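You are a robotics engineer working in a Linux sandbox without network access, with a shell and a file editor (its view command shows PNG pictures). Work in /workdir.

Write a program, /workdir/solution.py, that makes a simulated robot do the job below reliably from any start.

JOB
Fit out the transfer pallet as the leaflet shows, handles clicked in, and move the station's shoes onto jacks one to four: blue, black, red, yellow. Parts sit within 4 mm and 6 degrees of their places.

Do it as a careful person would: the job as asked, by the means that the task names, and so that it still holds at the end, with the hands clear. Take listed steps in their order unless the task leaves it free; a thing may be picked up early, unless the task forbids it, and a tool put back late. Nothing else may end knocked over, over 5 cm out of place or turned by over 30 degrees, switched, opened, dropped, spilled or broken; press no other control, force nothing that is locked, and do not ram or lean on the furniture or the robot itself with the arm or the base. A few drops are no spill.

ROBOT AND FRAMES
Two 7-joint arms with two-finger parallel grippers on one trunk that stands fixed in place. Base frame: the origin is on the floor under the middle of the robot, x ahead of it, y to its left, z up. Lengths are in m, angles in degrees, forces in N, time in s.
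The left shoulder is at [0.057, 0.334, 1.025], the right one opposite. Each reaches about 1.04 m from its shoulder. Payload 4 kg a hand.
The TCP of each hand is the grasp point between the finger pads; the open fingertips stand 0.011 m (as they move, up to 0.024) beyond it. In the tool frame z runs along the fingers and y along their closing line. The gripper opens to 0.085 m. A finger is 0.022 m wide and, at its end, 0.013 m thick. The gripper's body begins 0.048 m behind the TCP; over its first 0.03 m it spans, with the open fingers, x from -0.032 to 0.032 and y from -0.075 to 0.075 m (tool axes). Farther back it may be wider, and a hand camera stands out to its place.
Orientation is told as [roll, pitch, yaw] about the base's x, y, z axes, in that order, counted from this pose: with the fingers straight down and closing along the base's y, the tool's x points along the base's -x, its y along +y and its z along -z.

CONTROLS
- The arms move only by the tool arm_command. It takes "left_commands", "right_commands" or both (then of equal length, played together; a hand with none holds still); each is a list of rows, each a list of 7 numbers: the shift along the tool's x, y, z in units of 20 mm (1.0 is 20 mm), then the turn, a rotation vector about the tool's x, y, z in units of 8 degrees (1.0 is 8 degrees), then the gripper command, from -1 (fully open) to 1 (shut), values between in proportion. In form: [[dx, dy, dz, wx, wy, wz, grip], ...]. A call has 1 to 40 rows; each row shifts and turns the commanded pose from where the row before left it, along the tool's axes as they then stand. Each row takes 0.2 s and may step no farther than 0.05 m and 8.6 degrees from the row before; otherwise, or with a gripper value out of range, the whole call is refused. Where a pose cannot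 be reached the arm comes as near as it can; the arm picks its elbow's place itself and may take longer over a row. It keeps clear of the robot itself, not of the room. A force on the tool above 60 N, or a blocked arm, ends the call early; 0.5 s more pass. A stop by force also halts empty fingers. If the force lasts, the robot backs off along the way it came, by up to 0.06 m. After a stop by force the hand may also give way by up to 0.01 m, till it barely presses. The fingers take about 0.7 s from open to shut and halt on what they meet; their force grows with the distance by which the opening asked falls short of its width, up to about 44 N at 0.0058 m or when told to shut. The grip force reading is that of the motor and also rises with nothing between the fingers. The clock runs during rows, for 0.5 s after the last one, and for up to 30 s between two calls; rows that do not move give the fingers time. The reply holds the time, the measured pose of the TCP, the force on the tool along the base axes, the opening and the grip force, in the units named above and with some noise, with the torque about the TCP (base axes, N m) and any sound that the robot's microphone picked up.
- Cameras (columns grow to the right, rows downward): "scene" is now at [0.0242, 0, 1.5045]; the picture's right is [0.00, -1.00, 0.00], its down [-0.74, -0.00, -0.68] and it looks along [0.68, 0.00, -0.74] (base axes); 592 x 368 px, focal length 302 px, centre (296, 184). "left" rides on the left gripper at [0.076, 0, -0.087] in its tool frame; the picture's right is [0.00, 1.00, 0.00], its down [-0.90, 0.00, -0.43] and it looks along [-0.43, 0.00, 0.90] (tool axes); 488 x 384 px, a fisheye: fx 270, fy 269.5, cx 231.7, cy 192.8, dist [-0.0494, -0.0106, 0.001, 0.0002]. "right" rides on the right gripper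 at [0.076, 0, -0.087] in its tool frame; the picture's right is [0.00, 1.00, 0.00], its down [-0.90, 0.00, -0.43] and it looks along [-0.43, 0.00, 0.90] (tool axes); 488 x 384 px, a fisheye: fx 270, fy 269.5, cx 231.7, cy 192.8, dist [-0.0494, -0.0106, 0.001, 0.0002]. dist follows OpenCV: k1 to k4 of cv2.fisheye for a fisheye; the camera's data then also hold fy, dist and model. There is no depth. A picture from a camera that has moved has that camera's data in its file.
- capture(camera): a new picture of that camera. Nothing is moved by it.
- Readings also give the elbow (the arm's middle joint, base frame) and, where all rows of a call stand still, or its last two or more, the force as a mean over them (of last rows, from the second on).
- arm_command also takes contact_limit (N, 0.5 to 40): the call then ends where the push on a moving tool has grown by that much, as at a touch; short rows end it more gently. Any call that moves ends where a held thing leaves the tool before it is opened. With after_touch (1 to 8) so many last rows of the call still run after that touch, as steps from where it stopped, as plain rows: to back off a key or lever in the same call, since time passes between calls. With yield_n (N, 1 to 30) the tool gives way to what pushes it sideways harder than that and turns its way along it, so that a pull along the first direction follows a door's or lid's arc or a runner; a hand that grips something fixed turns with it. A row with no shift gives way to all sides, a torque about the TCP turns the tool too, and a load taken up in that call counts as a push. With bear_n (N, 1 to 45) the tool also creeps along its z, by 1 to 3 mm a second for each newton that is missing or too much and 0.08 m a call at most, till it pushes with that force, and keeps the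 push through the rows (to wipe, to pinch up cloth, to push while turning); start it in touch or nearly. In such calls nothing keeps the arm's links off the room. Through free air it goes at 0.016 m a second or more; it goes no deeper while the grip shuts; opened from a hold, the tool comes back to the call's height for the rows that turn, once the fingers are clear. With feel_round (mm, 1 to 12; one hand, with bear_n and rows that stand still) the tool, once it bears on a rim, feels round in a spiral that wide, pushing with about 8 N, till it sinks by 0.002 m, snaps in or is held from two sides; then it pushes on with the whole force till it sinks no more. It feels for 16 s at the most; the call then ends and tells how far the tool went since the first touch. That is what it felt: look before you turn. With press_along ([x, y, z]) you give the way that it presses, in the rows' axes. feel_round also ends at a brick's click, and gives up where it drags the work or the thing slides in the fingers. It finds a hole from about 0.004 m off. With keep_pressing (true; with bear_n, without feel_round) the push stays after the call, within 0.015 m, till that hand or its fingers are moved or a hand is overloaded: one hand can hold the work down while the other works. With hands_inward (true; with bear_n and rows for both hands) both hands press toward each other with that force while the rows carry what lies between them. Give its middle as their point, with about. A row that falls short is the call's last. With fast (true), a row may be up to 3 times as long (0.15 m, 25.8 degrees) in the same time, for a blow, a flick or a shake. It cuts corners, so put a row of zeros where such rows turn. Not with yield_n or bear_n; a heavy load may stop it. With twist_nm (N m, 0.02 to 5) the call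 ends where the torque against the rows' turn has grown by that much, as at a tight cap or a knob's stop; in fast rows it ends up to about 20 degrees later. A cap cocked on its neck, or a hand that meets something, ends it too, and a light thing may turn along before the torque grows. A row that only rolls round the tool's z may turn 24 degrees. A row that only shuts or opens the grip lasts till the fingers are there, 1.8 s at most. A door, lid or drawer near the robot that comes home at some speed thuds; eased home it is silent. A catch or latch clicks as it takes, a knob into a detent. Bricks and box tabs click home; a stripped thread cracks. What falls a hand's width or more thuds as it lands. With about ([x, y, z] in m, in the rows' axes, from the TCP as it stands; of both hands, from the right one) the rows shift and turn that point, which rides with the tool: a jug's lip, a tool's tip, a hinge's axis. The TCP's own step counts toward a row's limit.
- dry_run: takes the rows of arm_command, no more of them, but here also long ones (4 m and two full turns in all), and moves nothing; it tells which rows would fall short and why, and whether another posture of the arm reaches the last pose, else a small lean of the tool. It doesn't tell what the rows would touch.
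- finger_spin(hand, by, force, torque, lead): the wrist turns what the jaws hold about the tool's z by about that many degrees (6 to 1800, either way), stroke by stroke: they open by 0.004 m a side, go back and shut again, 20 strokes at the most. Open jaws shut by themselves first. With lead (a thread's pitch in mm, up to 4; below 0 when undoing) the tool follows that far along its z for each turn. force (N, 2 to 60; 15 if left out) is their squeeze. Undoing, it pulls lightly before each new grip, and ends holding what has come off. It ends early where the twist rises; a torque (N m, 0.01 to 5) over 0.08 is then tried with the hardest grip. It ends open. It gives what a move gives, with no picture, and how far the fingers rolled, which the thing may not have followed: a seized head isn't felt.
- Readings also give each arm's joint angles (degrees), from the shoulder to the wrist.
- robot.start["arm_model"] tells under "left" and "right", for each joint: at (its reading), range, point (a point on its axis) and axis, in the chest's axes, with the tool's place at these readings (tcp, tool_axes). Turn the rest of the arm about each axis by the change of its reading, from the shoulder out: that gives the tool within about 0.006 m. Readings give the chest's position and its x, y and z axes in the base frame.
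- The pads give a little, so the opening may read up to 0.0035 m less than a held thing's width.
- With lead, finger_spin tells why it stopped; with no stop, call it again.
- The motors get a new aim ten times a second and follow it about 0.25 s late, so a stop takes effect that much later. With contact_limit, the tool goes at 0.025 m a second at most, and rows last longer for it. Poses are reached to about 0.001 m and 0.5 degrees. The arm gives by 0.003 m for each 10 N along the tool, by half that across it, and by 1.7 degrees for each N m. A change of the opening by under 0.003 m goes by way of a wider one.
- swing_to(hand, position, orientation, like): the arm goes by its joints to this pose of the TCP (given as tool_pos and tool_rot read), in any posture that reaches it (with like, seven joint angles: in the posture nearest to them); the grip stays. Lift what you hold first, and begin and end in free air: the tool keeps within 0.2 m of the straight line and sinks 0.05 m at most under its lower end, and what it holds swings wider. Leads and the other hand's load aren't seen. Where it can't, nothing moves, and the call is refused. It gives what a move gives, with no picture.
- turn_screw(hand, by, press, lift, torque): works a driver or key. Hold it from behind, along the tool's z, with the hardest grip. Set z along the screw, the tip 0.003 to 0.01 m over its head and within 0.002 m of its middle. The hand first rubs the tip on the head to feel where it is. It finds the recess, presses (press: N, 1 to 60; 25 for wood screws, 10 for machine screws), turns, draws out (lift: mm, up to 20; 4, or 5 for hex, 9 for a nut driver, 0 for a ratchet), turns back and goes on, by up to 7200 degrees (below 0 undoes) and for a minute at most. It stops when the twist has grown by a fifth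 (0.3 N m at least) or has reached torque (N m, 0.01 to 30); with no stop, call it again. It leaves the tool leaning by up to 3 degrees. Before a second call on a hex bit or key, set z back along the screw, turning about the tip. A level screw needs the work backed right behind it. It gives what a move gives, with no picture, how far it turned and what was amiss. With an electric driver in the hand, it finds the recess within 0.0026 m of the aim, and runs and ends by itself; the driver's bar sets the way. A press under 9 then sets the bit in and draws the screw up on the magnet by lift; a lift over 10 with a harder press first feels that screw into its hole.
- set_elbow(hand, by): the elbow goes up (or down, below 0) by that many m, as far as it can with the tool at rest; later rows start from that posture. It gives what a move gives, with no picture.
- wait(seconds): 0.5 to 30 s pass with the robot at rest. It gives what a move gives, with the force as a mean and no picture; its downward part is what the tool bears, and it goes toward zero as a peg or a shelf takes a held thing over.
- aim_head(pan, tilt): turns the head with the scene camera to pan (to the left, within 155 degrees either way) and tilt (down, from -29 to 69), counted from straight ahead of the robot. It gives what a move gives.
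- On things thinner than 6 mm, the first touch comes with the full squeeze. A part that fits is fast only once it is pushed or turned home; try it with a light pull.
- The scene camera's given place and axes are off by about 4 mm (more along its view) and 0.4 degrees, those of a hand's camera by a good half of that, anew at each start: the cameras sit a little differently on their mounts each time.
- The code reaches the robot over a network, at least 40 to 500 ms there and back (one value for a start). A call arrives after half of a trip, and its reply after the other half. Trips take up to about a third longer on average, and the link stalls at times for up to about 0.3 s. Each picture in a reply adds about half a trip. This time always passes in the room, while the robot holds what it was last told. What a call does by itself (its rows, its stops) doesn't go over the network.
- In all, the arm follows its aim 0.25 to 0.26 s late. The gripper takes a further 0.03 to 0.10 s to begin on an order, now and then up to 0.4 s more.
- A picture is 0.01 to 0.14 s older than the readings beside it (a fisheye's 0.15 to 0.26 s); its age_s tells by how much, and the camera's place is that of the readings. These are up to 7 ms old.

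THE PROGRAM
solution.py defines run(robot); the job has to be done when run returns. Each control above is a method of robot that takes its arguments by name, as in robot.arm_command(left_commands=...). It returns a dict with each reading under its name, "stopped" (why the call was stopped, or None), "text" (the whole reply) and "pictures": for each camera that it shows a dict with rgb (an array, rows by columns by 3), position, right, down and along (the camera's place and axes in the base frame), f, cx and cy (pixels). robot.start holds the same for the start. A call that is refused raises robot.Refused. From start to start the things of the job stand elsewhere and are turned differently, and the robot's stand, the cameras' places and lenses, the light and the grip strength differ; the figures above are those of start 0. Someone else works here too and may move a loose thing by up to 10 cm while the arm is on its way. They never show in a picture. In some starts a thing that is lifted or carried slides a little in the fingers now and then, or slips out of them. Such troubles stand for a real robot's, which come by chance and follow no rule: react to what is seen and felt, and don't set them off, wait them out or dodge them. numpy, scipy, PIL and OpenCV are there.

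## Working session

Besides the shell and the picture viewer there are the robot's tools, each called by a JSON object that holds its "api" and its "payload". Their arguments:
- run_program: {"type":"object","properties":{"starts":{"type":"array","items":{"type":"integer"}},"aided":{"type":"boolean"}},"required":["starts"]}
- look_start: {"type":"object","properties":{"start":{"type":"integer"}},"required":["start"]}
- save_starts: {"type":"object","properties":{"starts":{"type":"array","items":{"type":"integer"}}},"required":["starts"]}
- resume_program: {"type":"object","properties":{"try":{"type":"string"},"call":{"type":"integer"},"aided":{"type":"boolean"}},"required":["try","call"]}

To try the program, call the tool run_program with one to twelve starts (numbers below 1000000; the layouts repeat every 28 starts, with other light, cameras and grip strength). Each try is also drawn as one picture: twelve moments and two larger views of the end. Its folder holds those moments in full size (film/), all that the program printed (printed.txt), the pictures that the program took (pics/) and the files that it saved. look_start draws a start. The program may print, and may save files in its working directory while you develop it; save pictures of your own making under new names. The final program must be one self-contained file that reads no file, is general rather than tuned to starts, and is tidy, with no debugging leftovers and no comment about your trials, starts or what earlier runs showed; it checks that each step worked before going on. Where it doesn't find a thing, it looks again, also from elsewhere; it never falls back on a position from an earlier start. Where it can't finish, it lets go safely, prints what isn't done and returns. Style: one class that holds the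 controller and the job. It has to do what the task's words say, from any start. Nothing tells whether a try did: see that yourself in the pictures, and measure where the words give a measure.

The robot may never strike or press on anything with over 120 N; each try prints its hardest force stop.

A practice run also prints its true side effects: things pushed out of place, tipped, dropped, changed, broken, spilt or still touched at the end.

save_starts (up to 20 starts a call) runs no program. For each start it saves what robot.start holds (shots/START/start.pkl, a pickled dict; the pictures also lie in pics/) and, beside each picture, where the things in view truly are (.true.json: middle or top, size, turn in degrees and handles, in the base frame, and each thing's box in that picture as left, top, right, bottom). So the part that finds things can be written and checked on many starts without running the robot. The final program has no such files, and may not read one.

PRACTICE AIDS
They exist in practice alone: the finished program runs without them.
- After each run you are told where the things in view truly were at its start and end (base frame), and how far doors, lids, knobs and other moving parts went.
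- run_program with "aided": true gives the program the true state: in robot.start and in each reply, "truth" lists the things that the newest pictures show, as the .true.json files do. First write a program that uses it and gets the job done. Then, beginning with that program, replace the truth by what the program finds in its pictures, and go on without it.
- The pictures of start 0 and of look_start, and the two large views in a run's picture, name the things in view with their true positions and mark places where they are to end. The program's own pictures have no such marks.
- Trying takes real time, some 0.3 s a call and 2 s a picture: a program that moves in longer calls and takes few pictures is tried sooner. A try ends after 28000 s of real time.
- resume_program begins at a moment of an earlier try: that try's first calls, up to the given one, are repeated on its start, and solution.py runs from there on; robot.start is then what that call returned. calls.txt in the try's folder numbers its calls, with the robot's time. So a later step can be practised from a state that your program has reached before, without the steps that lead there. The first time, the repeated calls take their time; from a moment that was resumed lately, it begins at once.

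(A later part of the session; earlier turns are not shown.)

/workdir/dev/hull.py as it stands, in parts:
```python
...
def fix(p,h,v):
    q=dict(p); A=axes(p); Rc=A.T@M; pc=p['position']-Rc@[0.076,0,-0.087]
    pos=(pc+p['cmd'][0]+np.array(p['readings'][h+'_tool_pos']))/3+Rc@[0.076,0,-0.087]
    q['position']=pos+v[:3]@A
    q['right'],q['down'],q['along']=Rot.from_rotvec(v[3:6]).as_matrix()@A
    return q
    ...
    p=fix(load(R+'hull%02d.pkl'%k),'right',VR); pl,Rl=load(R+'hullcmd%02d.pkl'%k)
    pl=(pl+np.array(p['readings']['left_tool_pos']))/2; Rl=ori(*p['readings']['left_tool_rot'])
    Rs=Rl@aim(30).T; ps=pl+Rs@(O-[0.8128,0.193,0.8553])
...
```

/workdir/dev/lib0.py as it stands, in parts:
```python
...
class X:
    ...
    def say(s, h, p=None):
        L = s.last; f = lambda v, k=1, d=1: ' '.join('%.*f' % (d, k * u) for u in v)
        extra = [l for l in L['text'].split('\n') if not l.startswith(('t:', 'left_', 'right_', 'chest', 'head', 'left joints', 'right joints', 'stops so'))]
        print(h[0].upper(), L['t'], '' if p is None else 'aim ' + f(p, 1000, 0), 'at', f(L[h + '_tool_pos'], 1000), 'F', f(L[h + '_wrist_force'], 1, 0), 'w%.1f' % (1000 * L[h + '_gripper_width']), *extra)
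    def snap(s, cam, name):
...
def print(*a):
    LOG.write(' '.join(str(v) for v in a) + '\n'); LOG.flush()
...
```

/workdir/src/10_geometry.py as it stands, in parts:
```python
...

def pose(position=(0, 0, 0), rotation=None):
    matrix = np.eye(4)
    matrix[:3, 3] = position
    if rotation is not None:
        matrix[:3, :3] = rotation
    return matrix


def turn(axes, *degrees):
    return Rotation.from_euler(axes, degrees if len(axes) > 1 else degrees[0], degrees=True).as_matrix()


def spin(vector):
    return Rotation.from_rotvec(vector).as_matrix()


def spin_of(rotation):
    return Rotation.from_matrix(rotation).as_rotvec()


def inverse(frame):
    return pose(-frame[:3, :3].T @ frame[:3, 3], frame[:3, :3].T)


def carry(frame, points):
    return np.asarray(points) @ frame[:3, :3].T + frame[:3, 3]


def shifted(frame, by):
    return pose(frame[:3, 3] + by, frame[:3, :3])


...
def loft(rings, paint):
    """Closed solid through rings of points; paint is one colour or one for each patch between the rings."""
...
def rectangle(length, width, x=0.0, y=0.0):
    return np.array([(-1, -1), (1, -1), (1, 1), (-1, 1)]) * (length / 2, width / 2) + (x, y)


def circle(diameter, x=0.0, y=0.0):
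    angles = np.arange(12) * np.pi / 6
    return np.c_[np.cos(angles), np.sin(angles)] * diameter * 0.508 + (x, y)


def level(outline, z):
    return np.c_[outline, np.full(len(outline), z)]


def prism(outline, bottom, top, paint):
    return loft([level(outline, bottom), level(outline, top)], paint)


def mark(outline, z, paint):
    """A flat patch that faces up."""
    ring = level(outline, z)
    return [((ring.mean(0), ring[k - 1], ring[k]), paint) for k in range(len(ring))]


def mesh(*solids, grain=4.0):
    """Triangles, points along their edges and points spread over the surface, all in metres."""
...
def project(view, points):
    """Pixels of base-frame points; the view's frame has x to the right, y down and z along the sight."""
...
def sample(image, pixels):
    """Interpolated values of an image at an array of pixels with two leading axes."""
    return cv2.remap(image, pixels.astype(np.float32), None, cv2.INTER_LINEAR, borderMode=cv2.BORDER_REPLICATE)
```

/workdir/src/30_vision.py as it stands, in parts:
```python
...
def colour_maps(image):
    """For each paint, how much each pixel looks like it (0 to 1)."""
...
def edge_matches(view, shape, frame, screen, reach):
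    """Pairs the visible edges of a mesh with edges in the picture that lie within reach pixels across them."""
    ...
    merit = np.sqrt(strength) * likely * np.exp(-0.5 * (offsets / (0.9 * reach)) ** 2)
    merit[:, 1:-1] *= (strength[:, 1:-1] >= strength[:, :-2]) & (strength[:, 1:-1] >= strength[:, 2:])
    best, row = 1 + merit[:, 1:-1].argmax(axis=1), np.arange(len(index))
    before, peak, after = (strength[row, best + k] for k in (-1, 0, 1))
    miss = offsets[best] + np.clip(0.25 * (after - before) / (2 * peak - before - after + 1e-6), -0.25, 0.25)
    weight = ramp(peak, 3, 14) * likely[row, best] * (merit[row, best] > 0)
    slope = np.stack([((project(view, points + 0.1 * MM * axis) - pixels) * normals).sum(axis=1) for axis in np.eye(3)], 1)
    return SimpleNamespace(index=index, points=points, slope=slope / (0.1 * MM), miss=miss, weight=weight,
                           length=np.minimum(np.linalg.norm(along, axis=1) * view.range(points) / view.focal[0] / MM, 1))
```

View /workdir/view/a.png

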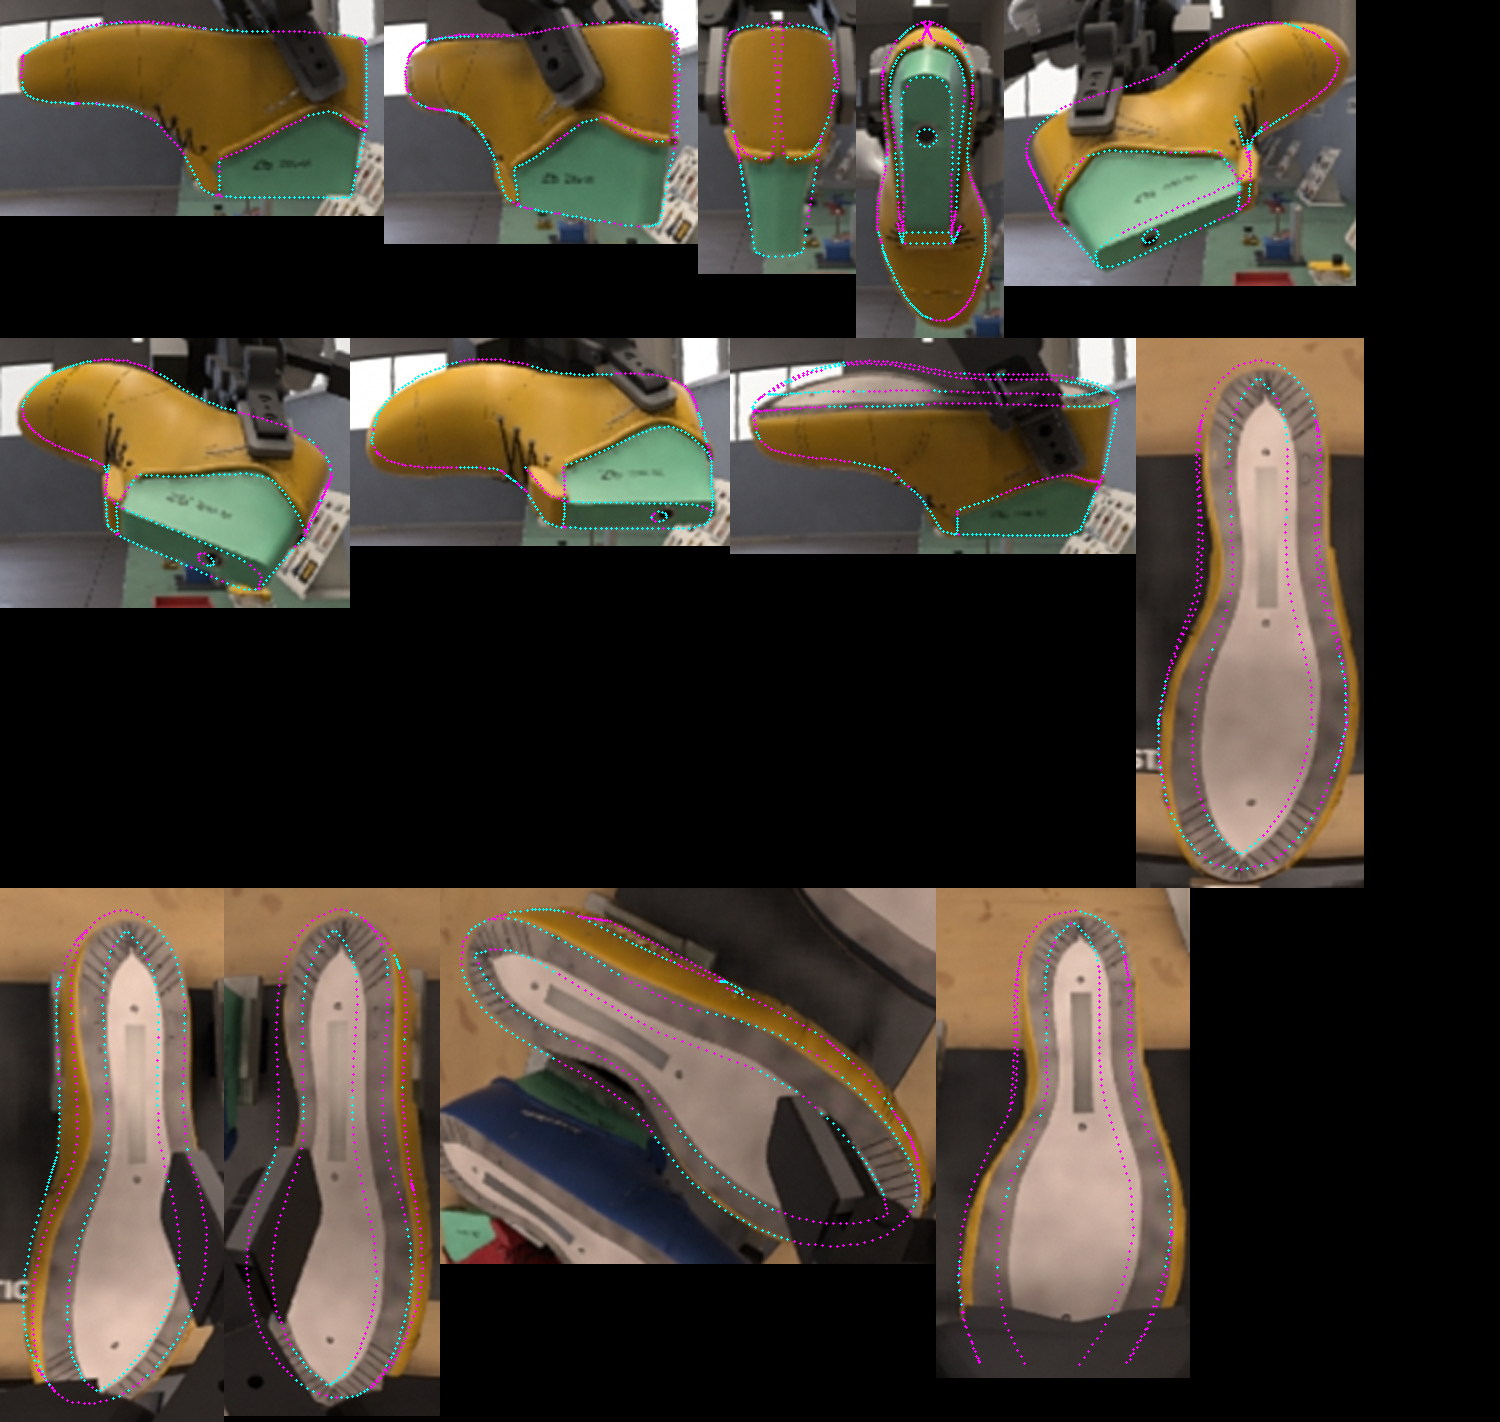

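```bash
cd /workdir; cat > src/20_models.py <<'EOF'

# ---------------------------------------------------------------- the things

BAYS = (132, 44, -44, -132)             # y of jacks one to four on the pallet and on the station
POST_X, REST_X, HANDLE_Y, LEG_X = 58, -58, 197, 40
PALLET_HEIGHT, SOCKET_DEPTH, PLATE_TOP = 24, 14, 49
SHOE_ORDER = ('blue', 'black', 'red', 'yellow')

# A lasted shoe, sole up, from toe to heel, with its origin at the thimble's mouth. For each section: x, then
# (y, z) of the insole's edge, the feather edge, the widest place, the flank, the collar and the top's edge on
# one side, and y of the same six on the other side.
SHOE_SECTIONS = np.array([
@@SHOE@@])


def shoe_mesh(colour, mirrored=False, sections=SHOE_SECTIONS):
    rings = []
    for x, *rest in sections:
        outer, heights, inner = rest[:12:2], rest[1:12:2], rest[12:]
        ring = list(zip(inner[::-1], heights[::-1])) + list(zip(outer, heights))
        rings.append([(x, -y if mirrored else y, z) for y, z in ring])
    crown = ['mint' if x > -47 else colour for x in sections[:-1, 0]]
    sole = ['white' if -140 < x < 20 else 'grey' for x in sections[:-1, 0]]
    paint = [[top, colour, colour, colour, 'grey', middle, 'grey', colour, colour, colour, top, top]
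             for top, middle in zip(crown, sole)]
    thimble = [(corners[::-1], black) for corners, black in mark(circle(7.5), -0.1, 'black')]
    return mesh(loft(rings, paint), thimble, grain=5.0)


def post_solids(x=0.0, y=0.0, z=0.0):
    """A jack post; the origin of each small part is the middle of its foot."""
    solids = [prism(rectangle(28, 19, x, y), z, z + 40, 'blue'), prism(rectangle(68, 36, x, y), z + 40, z + 49, 'steel'),
              loft([level(circle(across, x, y), z + up) for across, up in ((6, 49), (6, 65), (3, 67))], 'steel')]
    for side in (-1, 1):
        solids.append(loft([level(rectangle(41, 7.4, x, y + side * 14.2), z + 49.05),
                            level(rectangle(41, 3.4, x, y + side * 16.2), z + 56)], 'steel'))
    return solids


def rest_solids(x=0.0, y=0.0, z=0.0, paint='green', height=97):
    return [prism(rectangle(12, 18, x, y), z, z + height - 8, paint),
            prism(rectangle(12, 30, x, y), z + height - 8, z + height, 'black')]


def handle_solids():
    bar = [level(rectangle(96 - 2 * cut, 14 - 2 * cut), z) for cut, z in ((1.5, 46), (0, 47.5), (0, 59.5), (1.5, 61))]
    return [loft(bar, 'orange')] + [prism(circle(10, x), 0, 46, 'grey') for x in (-LEG_X, LEG_X)]


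def pallet_solids():
    """Its origin is the middle of its top."""
    holes = [rectangle(29, 20, POST_X, y) for y in BAYS] + [rectangle(13, 19, REST_X, y) for y in BAYS]
    holes += [circle(11, x, y) for x in (-LEG_X, LEG_X) for y in (-HANDLE_Y, HANDLE_Y)]
    return [prism(rectangle(184, 430), -PALLET_HEIGHT, 0, 'steel'), mark(rectangle(12, 360, -80), 0.05, 'yellow'),
            *(mark(hole, 0.05, 'black') for hole in holes)]


# ---------------------------------------------------------------- the hands

CAMERA = pose((0.076, 0.0, -0.087), turn('YZ', -25.5, 90))
WIDEST = 0.085


def fingertip(width):
    """How far the fingertips stand beyond the TCP at an opening."""
    return (np.sqrt(57.1 ** 2 - (width / MM / 2 - 5) ** 2) - 32) * MM


@lru_cache(maxsize=None)
def hand_blocks(opening):
    """The hand at an opening (whole mm) as boxes in the tool frame: their frames and half sizes, pads first."""
    half, tip = opening / 2, fingertip(opening * MM) / MM
    joint = np.array([half + 7.8, tip - 44.7])
    knuckle, root, drive = joint + (17.9, -6.3), np.array([12.7, -76.7]), np.array([30.6, -83.2])
    swing = np.arctan2(37.6, 43.0) - np.arctan2(*(joint - root))
    elbow = drive + turn('z', np.degrees(swing))[:2, :2] @ (31.5, -3.8)
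    bars = [((half + 3.5, tip - 34), (half + 3.5, tip - 3.5), 3.5, 11), ((half + 8.5, tip - 8), (half + 15, tip - 38), 4.5, 7.5),
            (joint, knuckle, 7, 8), (root, joint, 6.5, 19.5), (elbow, knuckle, 7, 14), (drive, elbow, 7, 9)]
    blocks = []
    for (start, end, thick, wide), side in product(bars, (1, -1)):
        start, end = np.multiply(start, (side, 1)), np.multiply(end, (side, 1))
        lean = -np.degrees(np.arctan2(*(end - start)))
        blocks.append((pose(np.r_[0, (start + end) / 2] * MM, turn('x', lean)),
                       (wide, thick, np.linalg.norm(end - start) / 2 + thick)))
    blocks += [(pose((0, 0, -0.075)), (30, 36, 16)), (pose((0, 0, -0.118)), (39, 41, 27)),
               (pose((0, 0, -0.240)), (47, 47, 95)), (pose((0.058, 0, -0.158)), (17, 48, 16)),
               (CAMERA @ pose((0, 0, -0.017)), (20, 20, 16)), (pose((0.052, 0, -0.116)), (22, 14, 12))]
    return np.array([frame for frame, _ in blocks]), np.array([size for _, size in blocks]) * MM


@lru_cache(maxsize=None)
def hand_mesh(opening):
    solids = []
    for frame, half in zip(*hand_blocks(opening)):
        rings = [carry(frame, level(rectangle(*2 * half[:2]), z)) / MM for z in (-half[2], half[2])]
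        solids.append(loft(rings, 'black'))
    return mesh(*solids, grain=8.0)
EOF
cat > dev/common.py <<'EOF'
import sys,glob,pickle,os,json,time
def text(f):
    s=open(f).read()
    if '@@SHOE@@' in s: s=s.replace('@@SHOE@@',open('/workdir/dev/shoe_table.txt').read().rstrip())
    return s
def srcs(*names):
    g=sys._getframe(1).f_globals
    for f in sorted(glob.glob('/workdir/src/*.py')):
        if not names or any(n in f for n in names): exec(compile(text(f),f,'exec'),g)
    exec(compile(open('/workdir/dev/draw.py').read(),'draw.py','exec'),g)
def load(f): return pickle.load(open(f,'rb'))
EOF
cat > dev/draw.py <<'EOF'
np.set_printoptions(precision=2,suppress=True,linewidth=200)
def draw(v,shape,frame,screen=np.zeros((0,3,3)),k=3,reach=3,full=False,im=None):
    m=edge_matches(v,shape,frame,screen,reach)
    px=project(v,carry(frame,shape.vertices)); lo=np.maximum(px.min(0)-12,0).astype(int); hi=np.maximum((px.max(0)+12).astype(int),lo+4)
    lo=np.minimum(lo,np.array(v.image.shape[1::-1])-4)
    if full: lo=np.zeros(2,int); hi=np.array([9999,9999])
    if im is None: im=cv2.resize(np.clip(v.image,0,255).astype(np.uint8)[lo[1]:hi[1],lo[0]:hi[0]],None,fx=k,fy=k,interpolation=cv2.INTER_CUBIC)
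    if m:
        for p,w in zip(project(v,m.points),m.weight):
            cv2.circle(im,tuple(((p-lo+0.5)*k-0.5).round().astype(int)),1 if k>1.2 else 0,(0,255,255) if w>0.3 else (255,0,255),-1)
    return im
def sheet(ims,W=1800):
    rows=[[]]
    for i in ims:
        i=i[:,:W]
        if sum(a.shape[1] for a in rows[-1])+i.shape[1]>W: rows.append([])
        rows[-1].append(i)
    out=[]
    for r in rows:
        h=max(a.shape[0] for a in r); a=np.hstack([np.pad(a,((0,h-a.shape[0]),(0,0),(0,0))) for a in r]); out.append(np.pad(a,((0,0),(0,W-a.shape[1]),(0,0))))
    return np.vstack(out)
def save(im,n='a'): cv2.imwrite('/workdir/view/%s.png'%n,im[...,::-1])
def oldview(f,h,mount=np.eye(4)):
    p=load(f); rd=p['readings']; cam=pose(p['position'],np.array([p['right'],p['down'],p['along']]).T)
    u,_,vt=np.linalg.svd(cam[:3,:3]); cam[:3,:3]=u@vt
    tool=cam@inverse(CAMERA); tool[:3,3]=(tool[:3,3]+p['cmd'][0]+rd[h+'_tool_pos'])/3
    im=p['rgb'].astype(np.float32)
    v=SimpleNamespace(frame=tool@CAMERA@mount,tool=tool,focal=np.array([p['f'],p['fy']]),centre=np.array([p['cx'],p['cy']]),lens=p['dist'],image=im,colours=colour_maps(im),rd=rd,hand=h)
    v.hands={a:(tool if a==h else pose(rd[a+'_tool_pos'],turn('xyz',*rd[a+'_tool_rot'])@np.diag([-1.,1,-1])),round(rd[a+'_gripper_width']*1000)) for a in ('left','right')}
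    v.screen=np.concatenate([carry(t,hand_mesh(w).corners[:16*15 if a==h else None]) for a,(t,w) in v.hands.items()])
    v.range=lambda P:np.linalg.norm(P-v.frame[:3,3],axis=1); return v
EOF
python3 - <<'EOF'
import sys; sys.path.insert(0,'/workdir/dev')
from shoe0 import S
import numpy as np
T=[]
for x,yc,zs,wi,wf,zf,wm,zm,wk,zk,wc,zc,wt,zt in S:
    side=[(max(wi,0.3),zs-0.15*(zs-zf)*min(1,wi/8)),(wf,zf),(wm,zm),(wk,zk),(wc,zc),(wt,zt)]
    T.append([x]+[v for w,z in side for v in (yc+w,z)]+[yc-w for w,z in side])
open('/workdir/dev/shoe_table.txt','w').write(',\n'.join('    ['+', '.join('%g'%round(v,1) for v in r)+']' for r in T))
EOF
cat > dev/t5.py <<'EOF'
import sys; sys.path.insert(0,'dev')
from common import *
srcs('10_','20_','30_')
R='runs/007_start0/'
print(CAMERA)
MR=pose([0.00292,0.00056,-0.00088],spin(np.radians([0.04,-0.34,-0.22])).T)
ims=[]
for f,h,o in [('runs/005_start0/cal00.pkl','right','right'),(R+'jack_pre.pkl','right','right'),('runs/006_start0/han_pre.pkl','right','right'),(R+'hull_bg.pkl','right','left'),(R+'hull04.pkl','right','left'),(R+'jack0.pkl','left','right')]:
    v=oldview(f,h,MR if h=='right' else np.eye(4)); t,w=v.hands[o]
    im=draw(v,hand_mesh(w),t,k=1.3 if h==o else 2.5,full=h==o); ims.append(im[:600,:600])
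save(sheet(ims,1800))
EOF
python3 dev/t5.py
```

```text
[[ 0.   -0.9  -0.43  0.08]
 [ 1.    0.    0.    0.  ]
 [ 0.   -0.43  0.9  -0.09]
 [ 0.    0.    0.    1.  ]]
```

View /workdir/view/a.png

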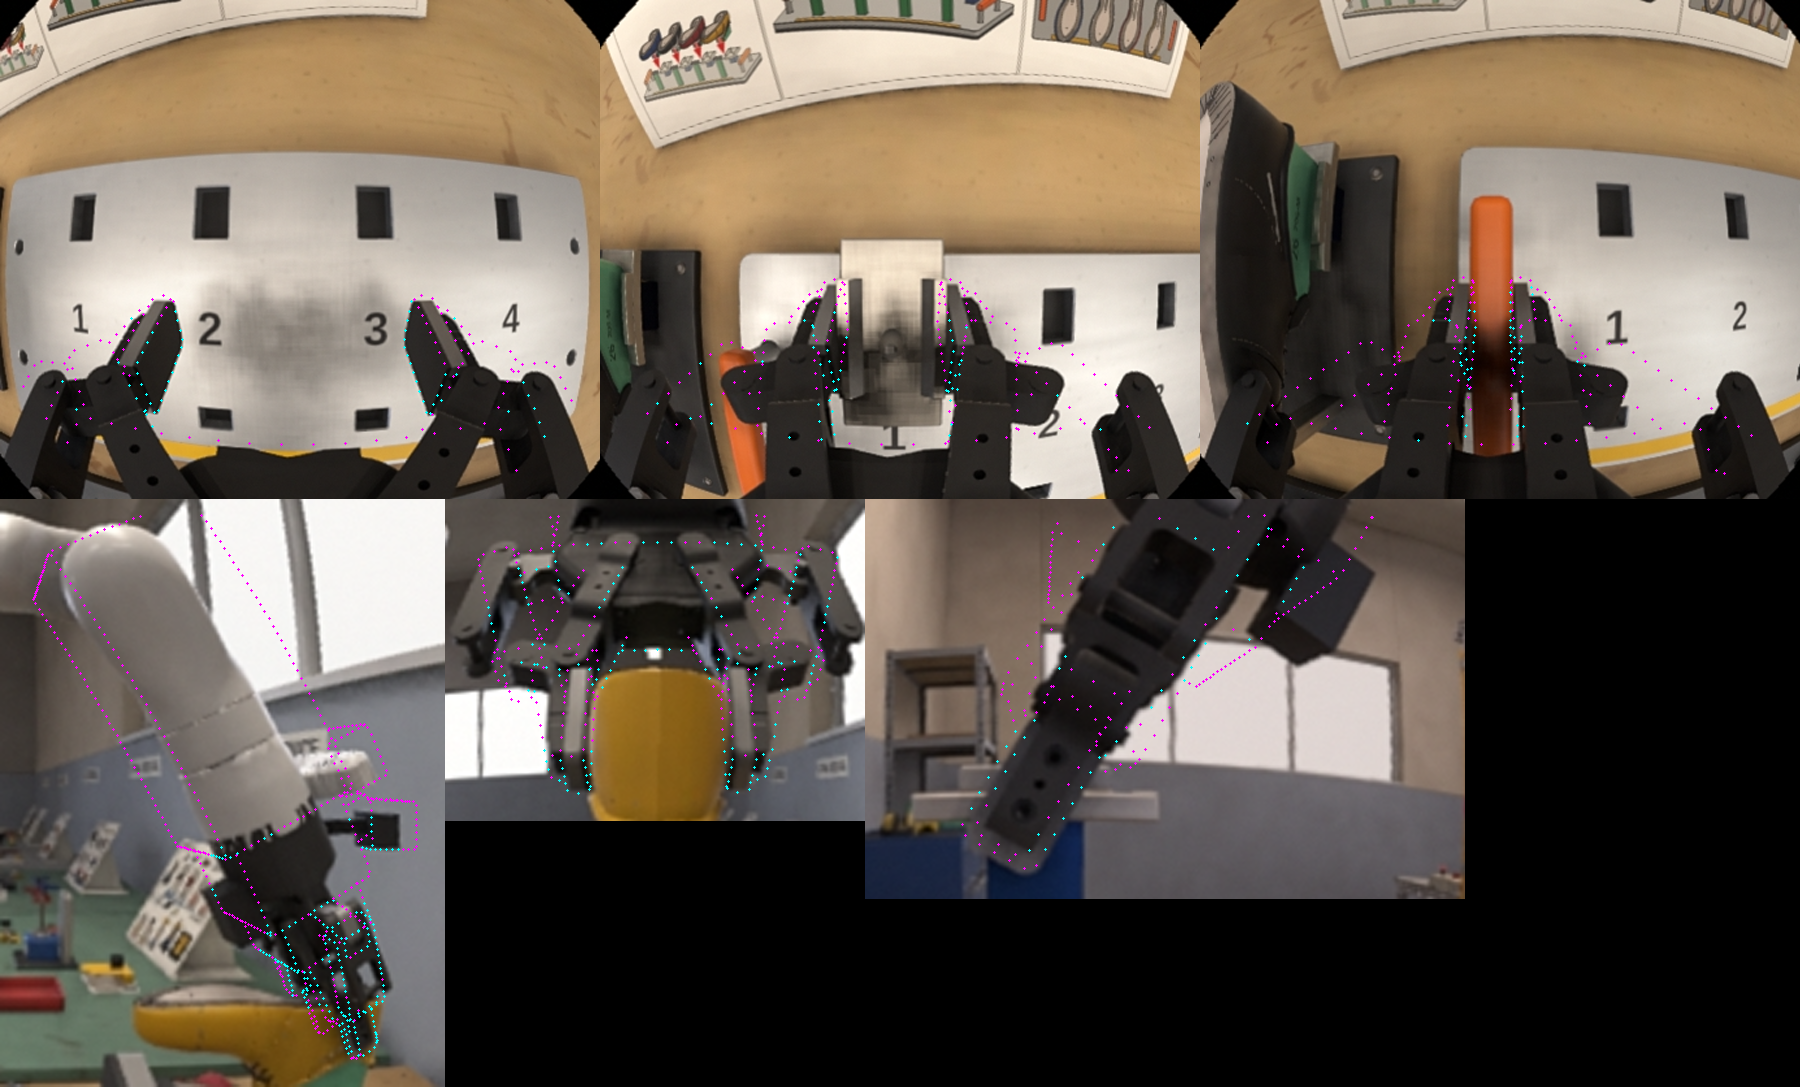

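```bash
cd /workdir; python3 - <<'EOF'
s=open('src/20_models.py').read()
s=s.replace("(elbow, knuckle, 7, 14), (drive, elbow, 7, 9)]","(elbow, elbow + (6, 47), 7, 14), (drive, elbow, 7, 9)]")
s=s.replace("(joint, knuckle, 7, 8), (root","(joint, knuckle, 6, 8), (root")
s=s.replace("(pose((0.058, 0, -0.158)), (17, 48, 16))","(pose((0.056, 0, -0.152)), (19, 48, 17))")
open('src/20_models.py','w').write(s)
EOF
cat >> src/30_vision.py <<'EOF'


def robust(found, reach):
    """Least-squares weights of edge matches that discount the far ones."""
    return found.weight * found.length / (1 + (found.miss / max(0.5, 0.35 * reach)) ** 2) ** 1.5


def nudged(frame, twist, axes):
    """The frame shifted along and turned about the given axes."""
    return axes @ pose(twist[:3], spin(twist[3:])) @ inverse(axes) @ frame


def twist_rows(found, axes):
    local = found.slope @ axes[:3, :3]
    return np.c_[local, np.cross(carry(inverse(axes), found.points), local)]


def leeway(*values):
    """Expected errors: three shifts in mm and three turns in degrees."""
    return np.r_[np.multiply(values[:3], MM), np.radians(values[3:])]


def fit(views, shape, start, errors, axes=None, reaches=(8, 6, 4, 3, 2, 2)):
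    """Moves a mesh onto its edges in the views. Returns the pose and the share of its edges that agree."""
    axes = pose(carry(start, shape.middle)) if axes is None else axes
    frame, twist, agreeing = start, np.zeros(6), 0.0
    for reach in reaches:
        matches = [edge_matches(view, shape, frame, view.screen, reach) for view in views]
        matches = [found for found in matches if found]
        if not matches:
            return frame, 0.0
        normal, gradient = np.diag(errors ** -2.0), -twist / errors ** 2
        for found in matches:
            rows, weight = twist_rows(found, shifted(axes, axes[:3, :3] @ twist[:3])), robust(found, reach)
            normal, gradient = normal + rows.T * weight @ rows, gradient + rows.T * weight @ found.miss
        twist = twist + np.linalg.solve(normal, gradient)
        frame = nudged(start, twist, axes)
        agreeing = (sum((found.length * np.sqrt(found.weight) * (np.abs(found.miss) < 1.2)).sum() for found in matches)
                    / (5 + sum(found.length.sum() for found in matches)))
    return frame, agreeing


def calibrate(views, shape, start):
    """Fits a level mesh and the hand camera's mounting together. Returns the mesh's pose and the camera's error."""
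    errors = np.r_[leeway(30, 30, 10, 0.02, 0.02, 5), leeway(2.5, 2.5, 2.5, 0.3, 0.3, 0.3),
                   np.tile(leeway(0.4, 0.4, 0.4, 0.04, 0.04, 0.04), len(views))]
    axes, state = pose(start[:3, 3]), np.zeros(len(errors))
    for reach in (14, 10, 7, 5, 3, 2, 2, 2):
        normal, gradient = np.diag(errors ** -2.0), -state / errors ** 2
        for i, view in enumerate(views):
            own = slice(12 + 6 * i, 18 + 6 * i)
            trial = SimpleNamespace(**vars(view))
            trial.frame = nudged(view.frame, state[6:12] + state[own], view.frame)
            found = edge_matches(trial, shape, nudged(start, state[:6], axes), view.screen, reach)
            if found:
                rows, weight = np.zeros((len(found.miss), len(errors))), robust(found, reach)
                rows[:, :6] = twist_rows(found, axes)
                rows[:, 6:12] = rows[:, own] = -twist_rows(found, trial.frame)
                normal, gradient = normal + rows.T * weight @ rows, gradient + rows.T * weight @ found.miss
        state = state + np.linalg.solve(normal, gradient)
    return nudged(start, state[:6], axes), pose(state[6:9], spin(state[9:12]))
EOF
sed -i 's/view.range(points)/np.linalg.norm(points - view.frame[:3, 3], axis=1)/' src/30_vision.py
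cat > dev/t5.py <<'EOF'
import sys; sys.path.insert(0,'dev')
from common import *
srcs('10_','20_','30_')
R='runs/007_start0/'
pal=mesh(*pallet_solids())
P0=pose([0.763,-0.19,0.764],turn('z',1))
for name,fs,h in [('all',sorted(glob.glob('runs/005_start0/cal*.pkl')),'right'),('4',['runs/005_start0/cal%02d.pkl'%k for k in (0,5,8,9)],'right'),('3',['runs/005_start0/cal%02d.pkl'%k for k in (4,7,6)],'right'),('left',sorted(glob.glob(R+'call*.pkl')),'left')]:
    V=[oldview(f,h) for f in fs]; t=time.time()
    P,M=calibrate(V,pal,P0)
    print(name,P[:3,3]*1000,np.degrees(spin_of(P[:3,:3])),'mount',M[:3,3]*1000,np.degrees(spin_of(M[:3,:3])),time.time()-t)
    if name in('all','left'): pickle.dump(M,open('dev/mount0_%s.pkl'%h,'wb'))
V=[oldview(f,h,M) for f in fs]
print(fit(V,pal,P,leeway(1,1,1,.1,.1,.1),reaches=(2,))[1])
v=oldview(R+'sole10.pkl','left',M); v2=oldview(R+'sole09.pkl','left',M)
post=mesh(*post_solids(),grain=3)
F,q=fit([v,v2],post,pose([0.818,0.369,0.7355]),leeway(5,5,3,.1,.1,3)); print(F[:3,3]*1000,q)
r=oldview('runs/005_start0/cal00.pkl','right',load('dev/mount0_right.pkl'))
save(sheet([draw(r,pal,pose([0.76,-0.195,0.764]),r.screen,k=2.5),draw(v,post,F,v.screen,k=3),draw(v2,post,F,v2.screen,k=3)],1800))
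EOF
python3 dev/t5.py
```

```text
all [ 759.82 -194.77  762.96] [ 0.01 -0.    0.01] mount [ 3.12  1.08 -2.2 ] [0.14 0.33 0.12] 1.4967963695526123
4 [ 761.05 -195.04  761.06] [-0.   -0.    0.16] mount [ 3.43  0.27 -0.31] [ 0.22  0.29 -0.03] 0.6285877227783203
3 [ 760.52 -194.39  760.86] [-0.   -0.   -0.01] mount [ 2.33  0.48 -0.06] [0.16 0.42 0.19] 0.4706737995147705
left [ 759.01 -195.08  762.53] [-0.   -0.   -0.09] mount [ 0.45 -0.49 -1.69] [-0.09 -0.19 -0.07] 0.6816449165344238
0.6249500643055927
[817.47 367.76 734.52] 0.5639035601053596
```

View /workdir/view/a.png

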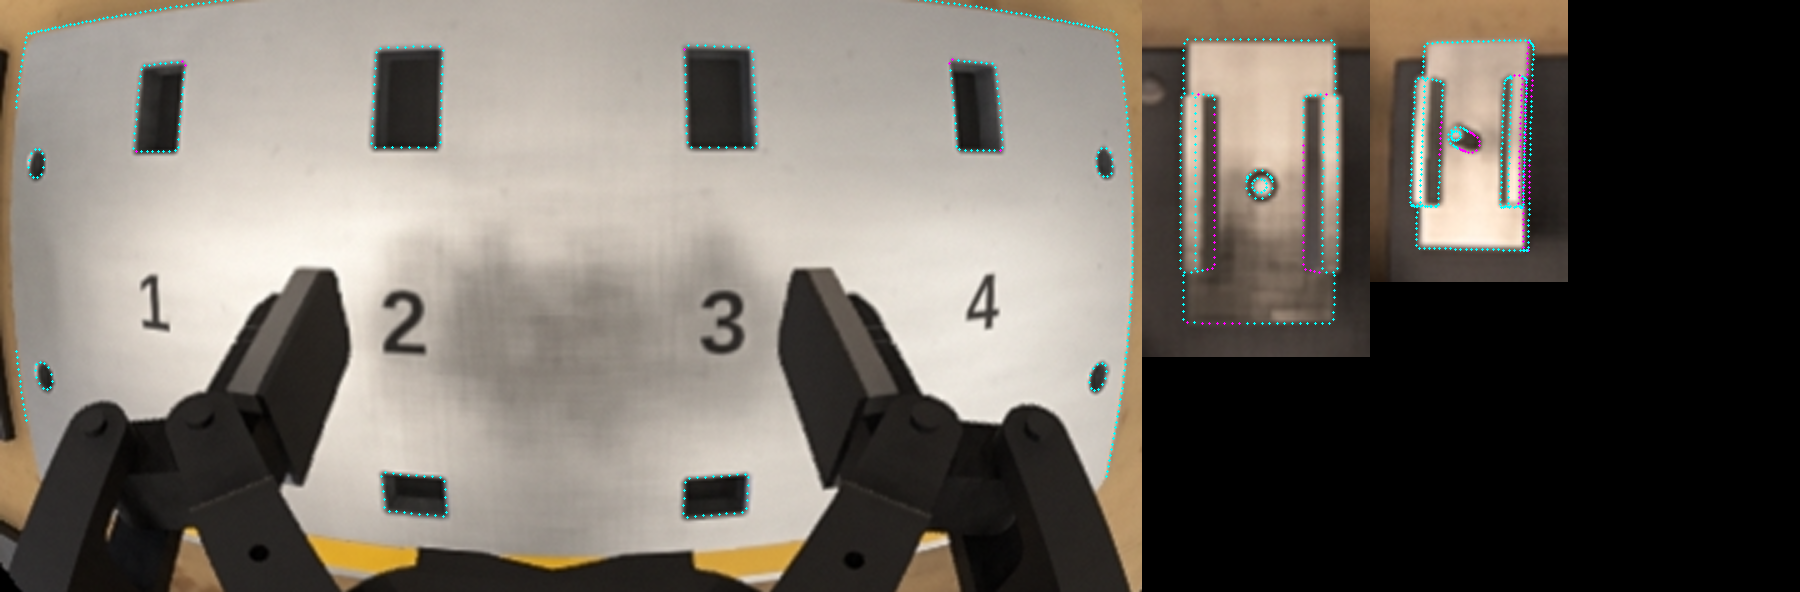

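```bash
cd /workdir; cat > dev/t5.py <<'EOF'
import sys; sys.path.insert(0,'dev')
from common import *
srcs('10_','20_','30_')
R='runs/007_start0/'
pal=mesh(*pallet_solids()[2:],grain=3)
P0=pose([0.761,-0.193,0.764],turn('z',0.3))
for name,fs,h in [('all',sorted(glob.glob('runs/005_start0/cal*.pkl')),'right'),('4',['runs/005_start0/cal%02d.pkl'%k for k in (0,5,8,9)],'right'),('5',['runs/005_start0/cal%02d.pkl'%k for k in (0,5,8,9,12)],'right'),('3',['runs/005_start0/cal%02d.pkl'%k for k in (4,7,6)],'right'),('left',sorted(glob.glob(R+'call*.pkl')),'left')]:
    V=[oldview(f,h) for f in fs]; t=time.time()
    P,M=calibrate(V,pal,P0)
    print(name,P[:3,3]*1000,np.degrees(spin_of(P[:3,:3])),'mount',M[:3,3]*1000,np.degrees(spin_of(M[:3,:3])),time.time()-t)
    if name in('all','left'): pickle.dump(M,open('dev/mount0_%s.pkl'%h,'wb'))
import geo
def orth(v,x0,x1,y0,y1,z,res):
    X,Y=np.meshgrid(np.arange(x1,x0,-res),np.arange(y1,y0,-res),indexing='ij'); return sample(v.image,project(v,np.stack([X,Y,0*X+z],-1)))
MR=load('dev/mount0_right.pkl')
v=oldview('runs/005_start0/cal03.pkl','right',MR)
v=oldview('runs/005_start0/cal09.pkl','right',MR)
o=orth(v,0.66,0.86,-0.42,0.03,0.764,0.00025); y=colour_maps(o)['yellow']>0.5
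r,c=np.nonzero(y[600:]); print('stripe x',0.86-(np.percentile(r,[0.5,99.5])+600)*0.00025-0.76,'y',(0.03-np.percentile(c,[0.05,99.95])*0.00025+0.195)*1000, (0.86-(np.percentile(r,[0.5,99.5])+600)*0.00025-0.76)*1000)
# rack and station
L=load('dev/mount0_left.pkl')
def grid(o,res,step=0.01):
    o=np.clip(o,0,255).astype(np.uint8); n=int(round(step/res))
    for i in range(0,o.shape[1],n): o[:6 if (i//n)%5 else 16,i]=(0,255,255); o[::(12 if (i//n)%5 else 3),i]=(0,255,255)
    for i in range(0,o.shape[0],n): o[i,:6 if (i//n)%5 else 16]=(0,255,255); o[i,::(12 if (i//n)%5 else 3)]=(0,255,255)
    return o
ims=[]
for f,z in [('sole09',0.746),('sole03',0.758),('sole00',0.758)]:
    v=oldview(R+f+'.pkl','left',L); ims.append(grid(orth(v,0.55,0.90,0.0,0.45,z,0.001),0.001))
v=oldview('runs/005_start0/cal05.pkl','right',MR); ims.append(grid(orth(v,0.55,0.90,-0.45,0.0,0.758,0.001),0.001))
save(sheet(ims,1810))
EOF
python3 dev/t5.py
```

```text
all [ 759.99 -194.66  762.88] [-0.    0.   -0.07] mount [ 3.1   0.59 -1.68] [0.03 0.33 0.21] 0.5730817317962646
4 [ 760.78 -194.79  761.47] [-0.    0.   -0.07] mount [ 3.27 -0.1  -0.3 ] [0.06 0.3  0.19] 0.18017268180847168
5 [ 760.15 -194.74  762.59] [-0.    0.   -0.12] mount [ 3.25  0.49 -1.49] [0.08 0.29 0.24] 0.2225050926208496
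3 [ 760.35 -194.34  761.55] [-0.    0.   -0.07] mount [ 2.39  0.06 -0.23] [0.01 0.4  0.25] 0.13994097709655762
left [ 759.24 -195.26  762.36] [ 0.    0.   -0.11] mount [-0.07 -0.77 -1.1 ] [-0.11 -0.1  -0.08] 0.19651174545288086
stripe x [-0.08 -0.09] y [ 126.75 -128.75] [-79.  -85.5]
```

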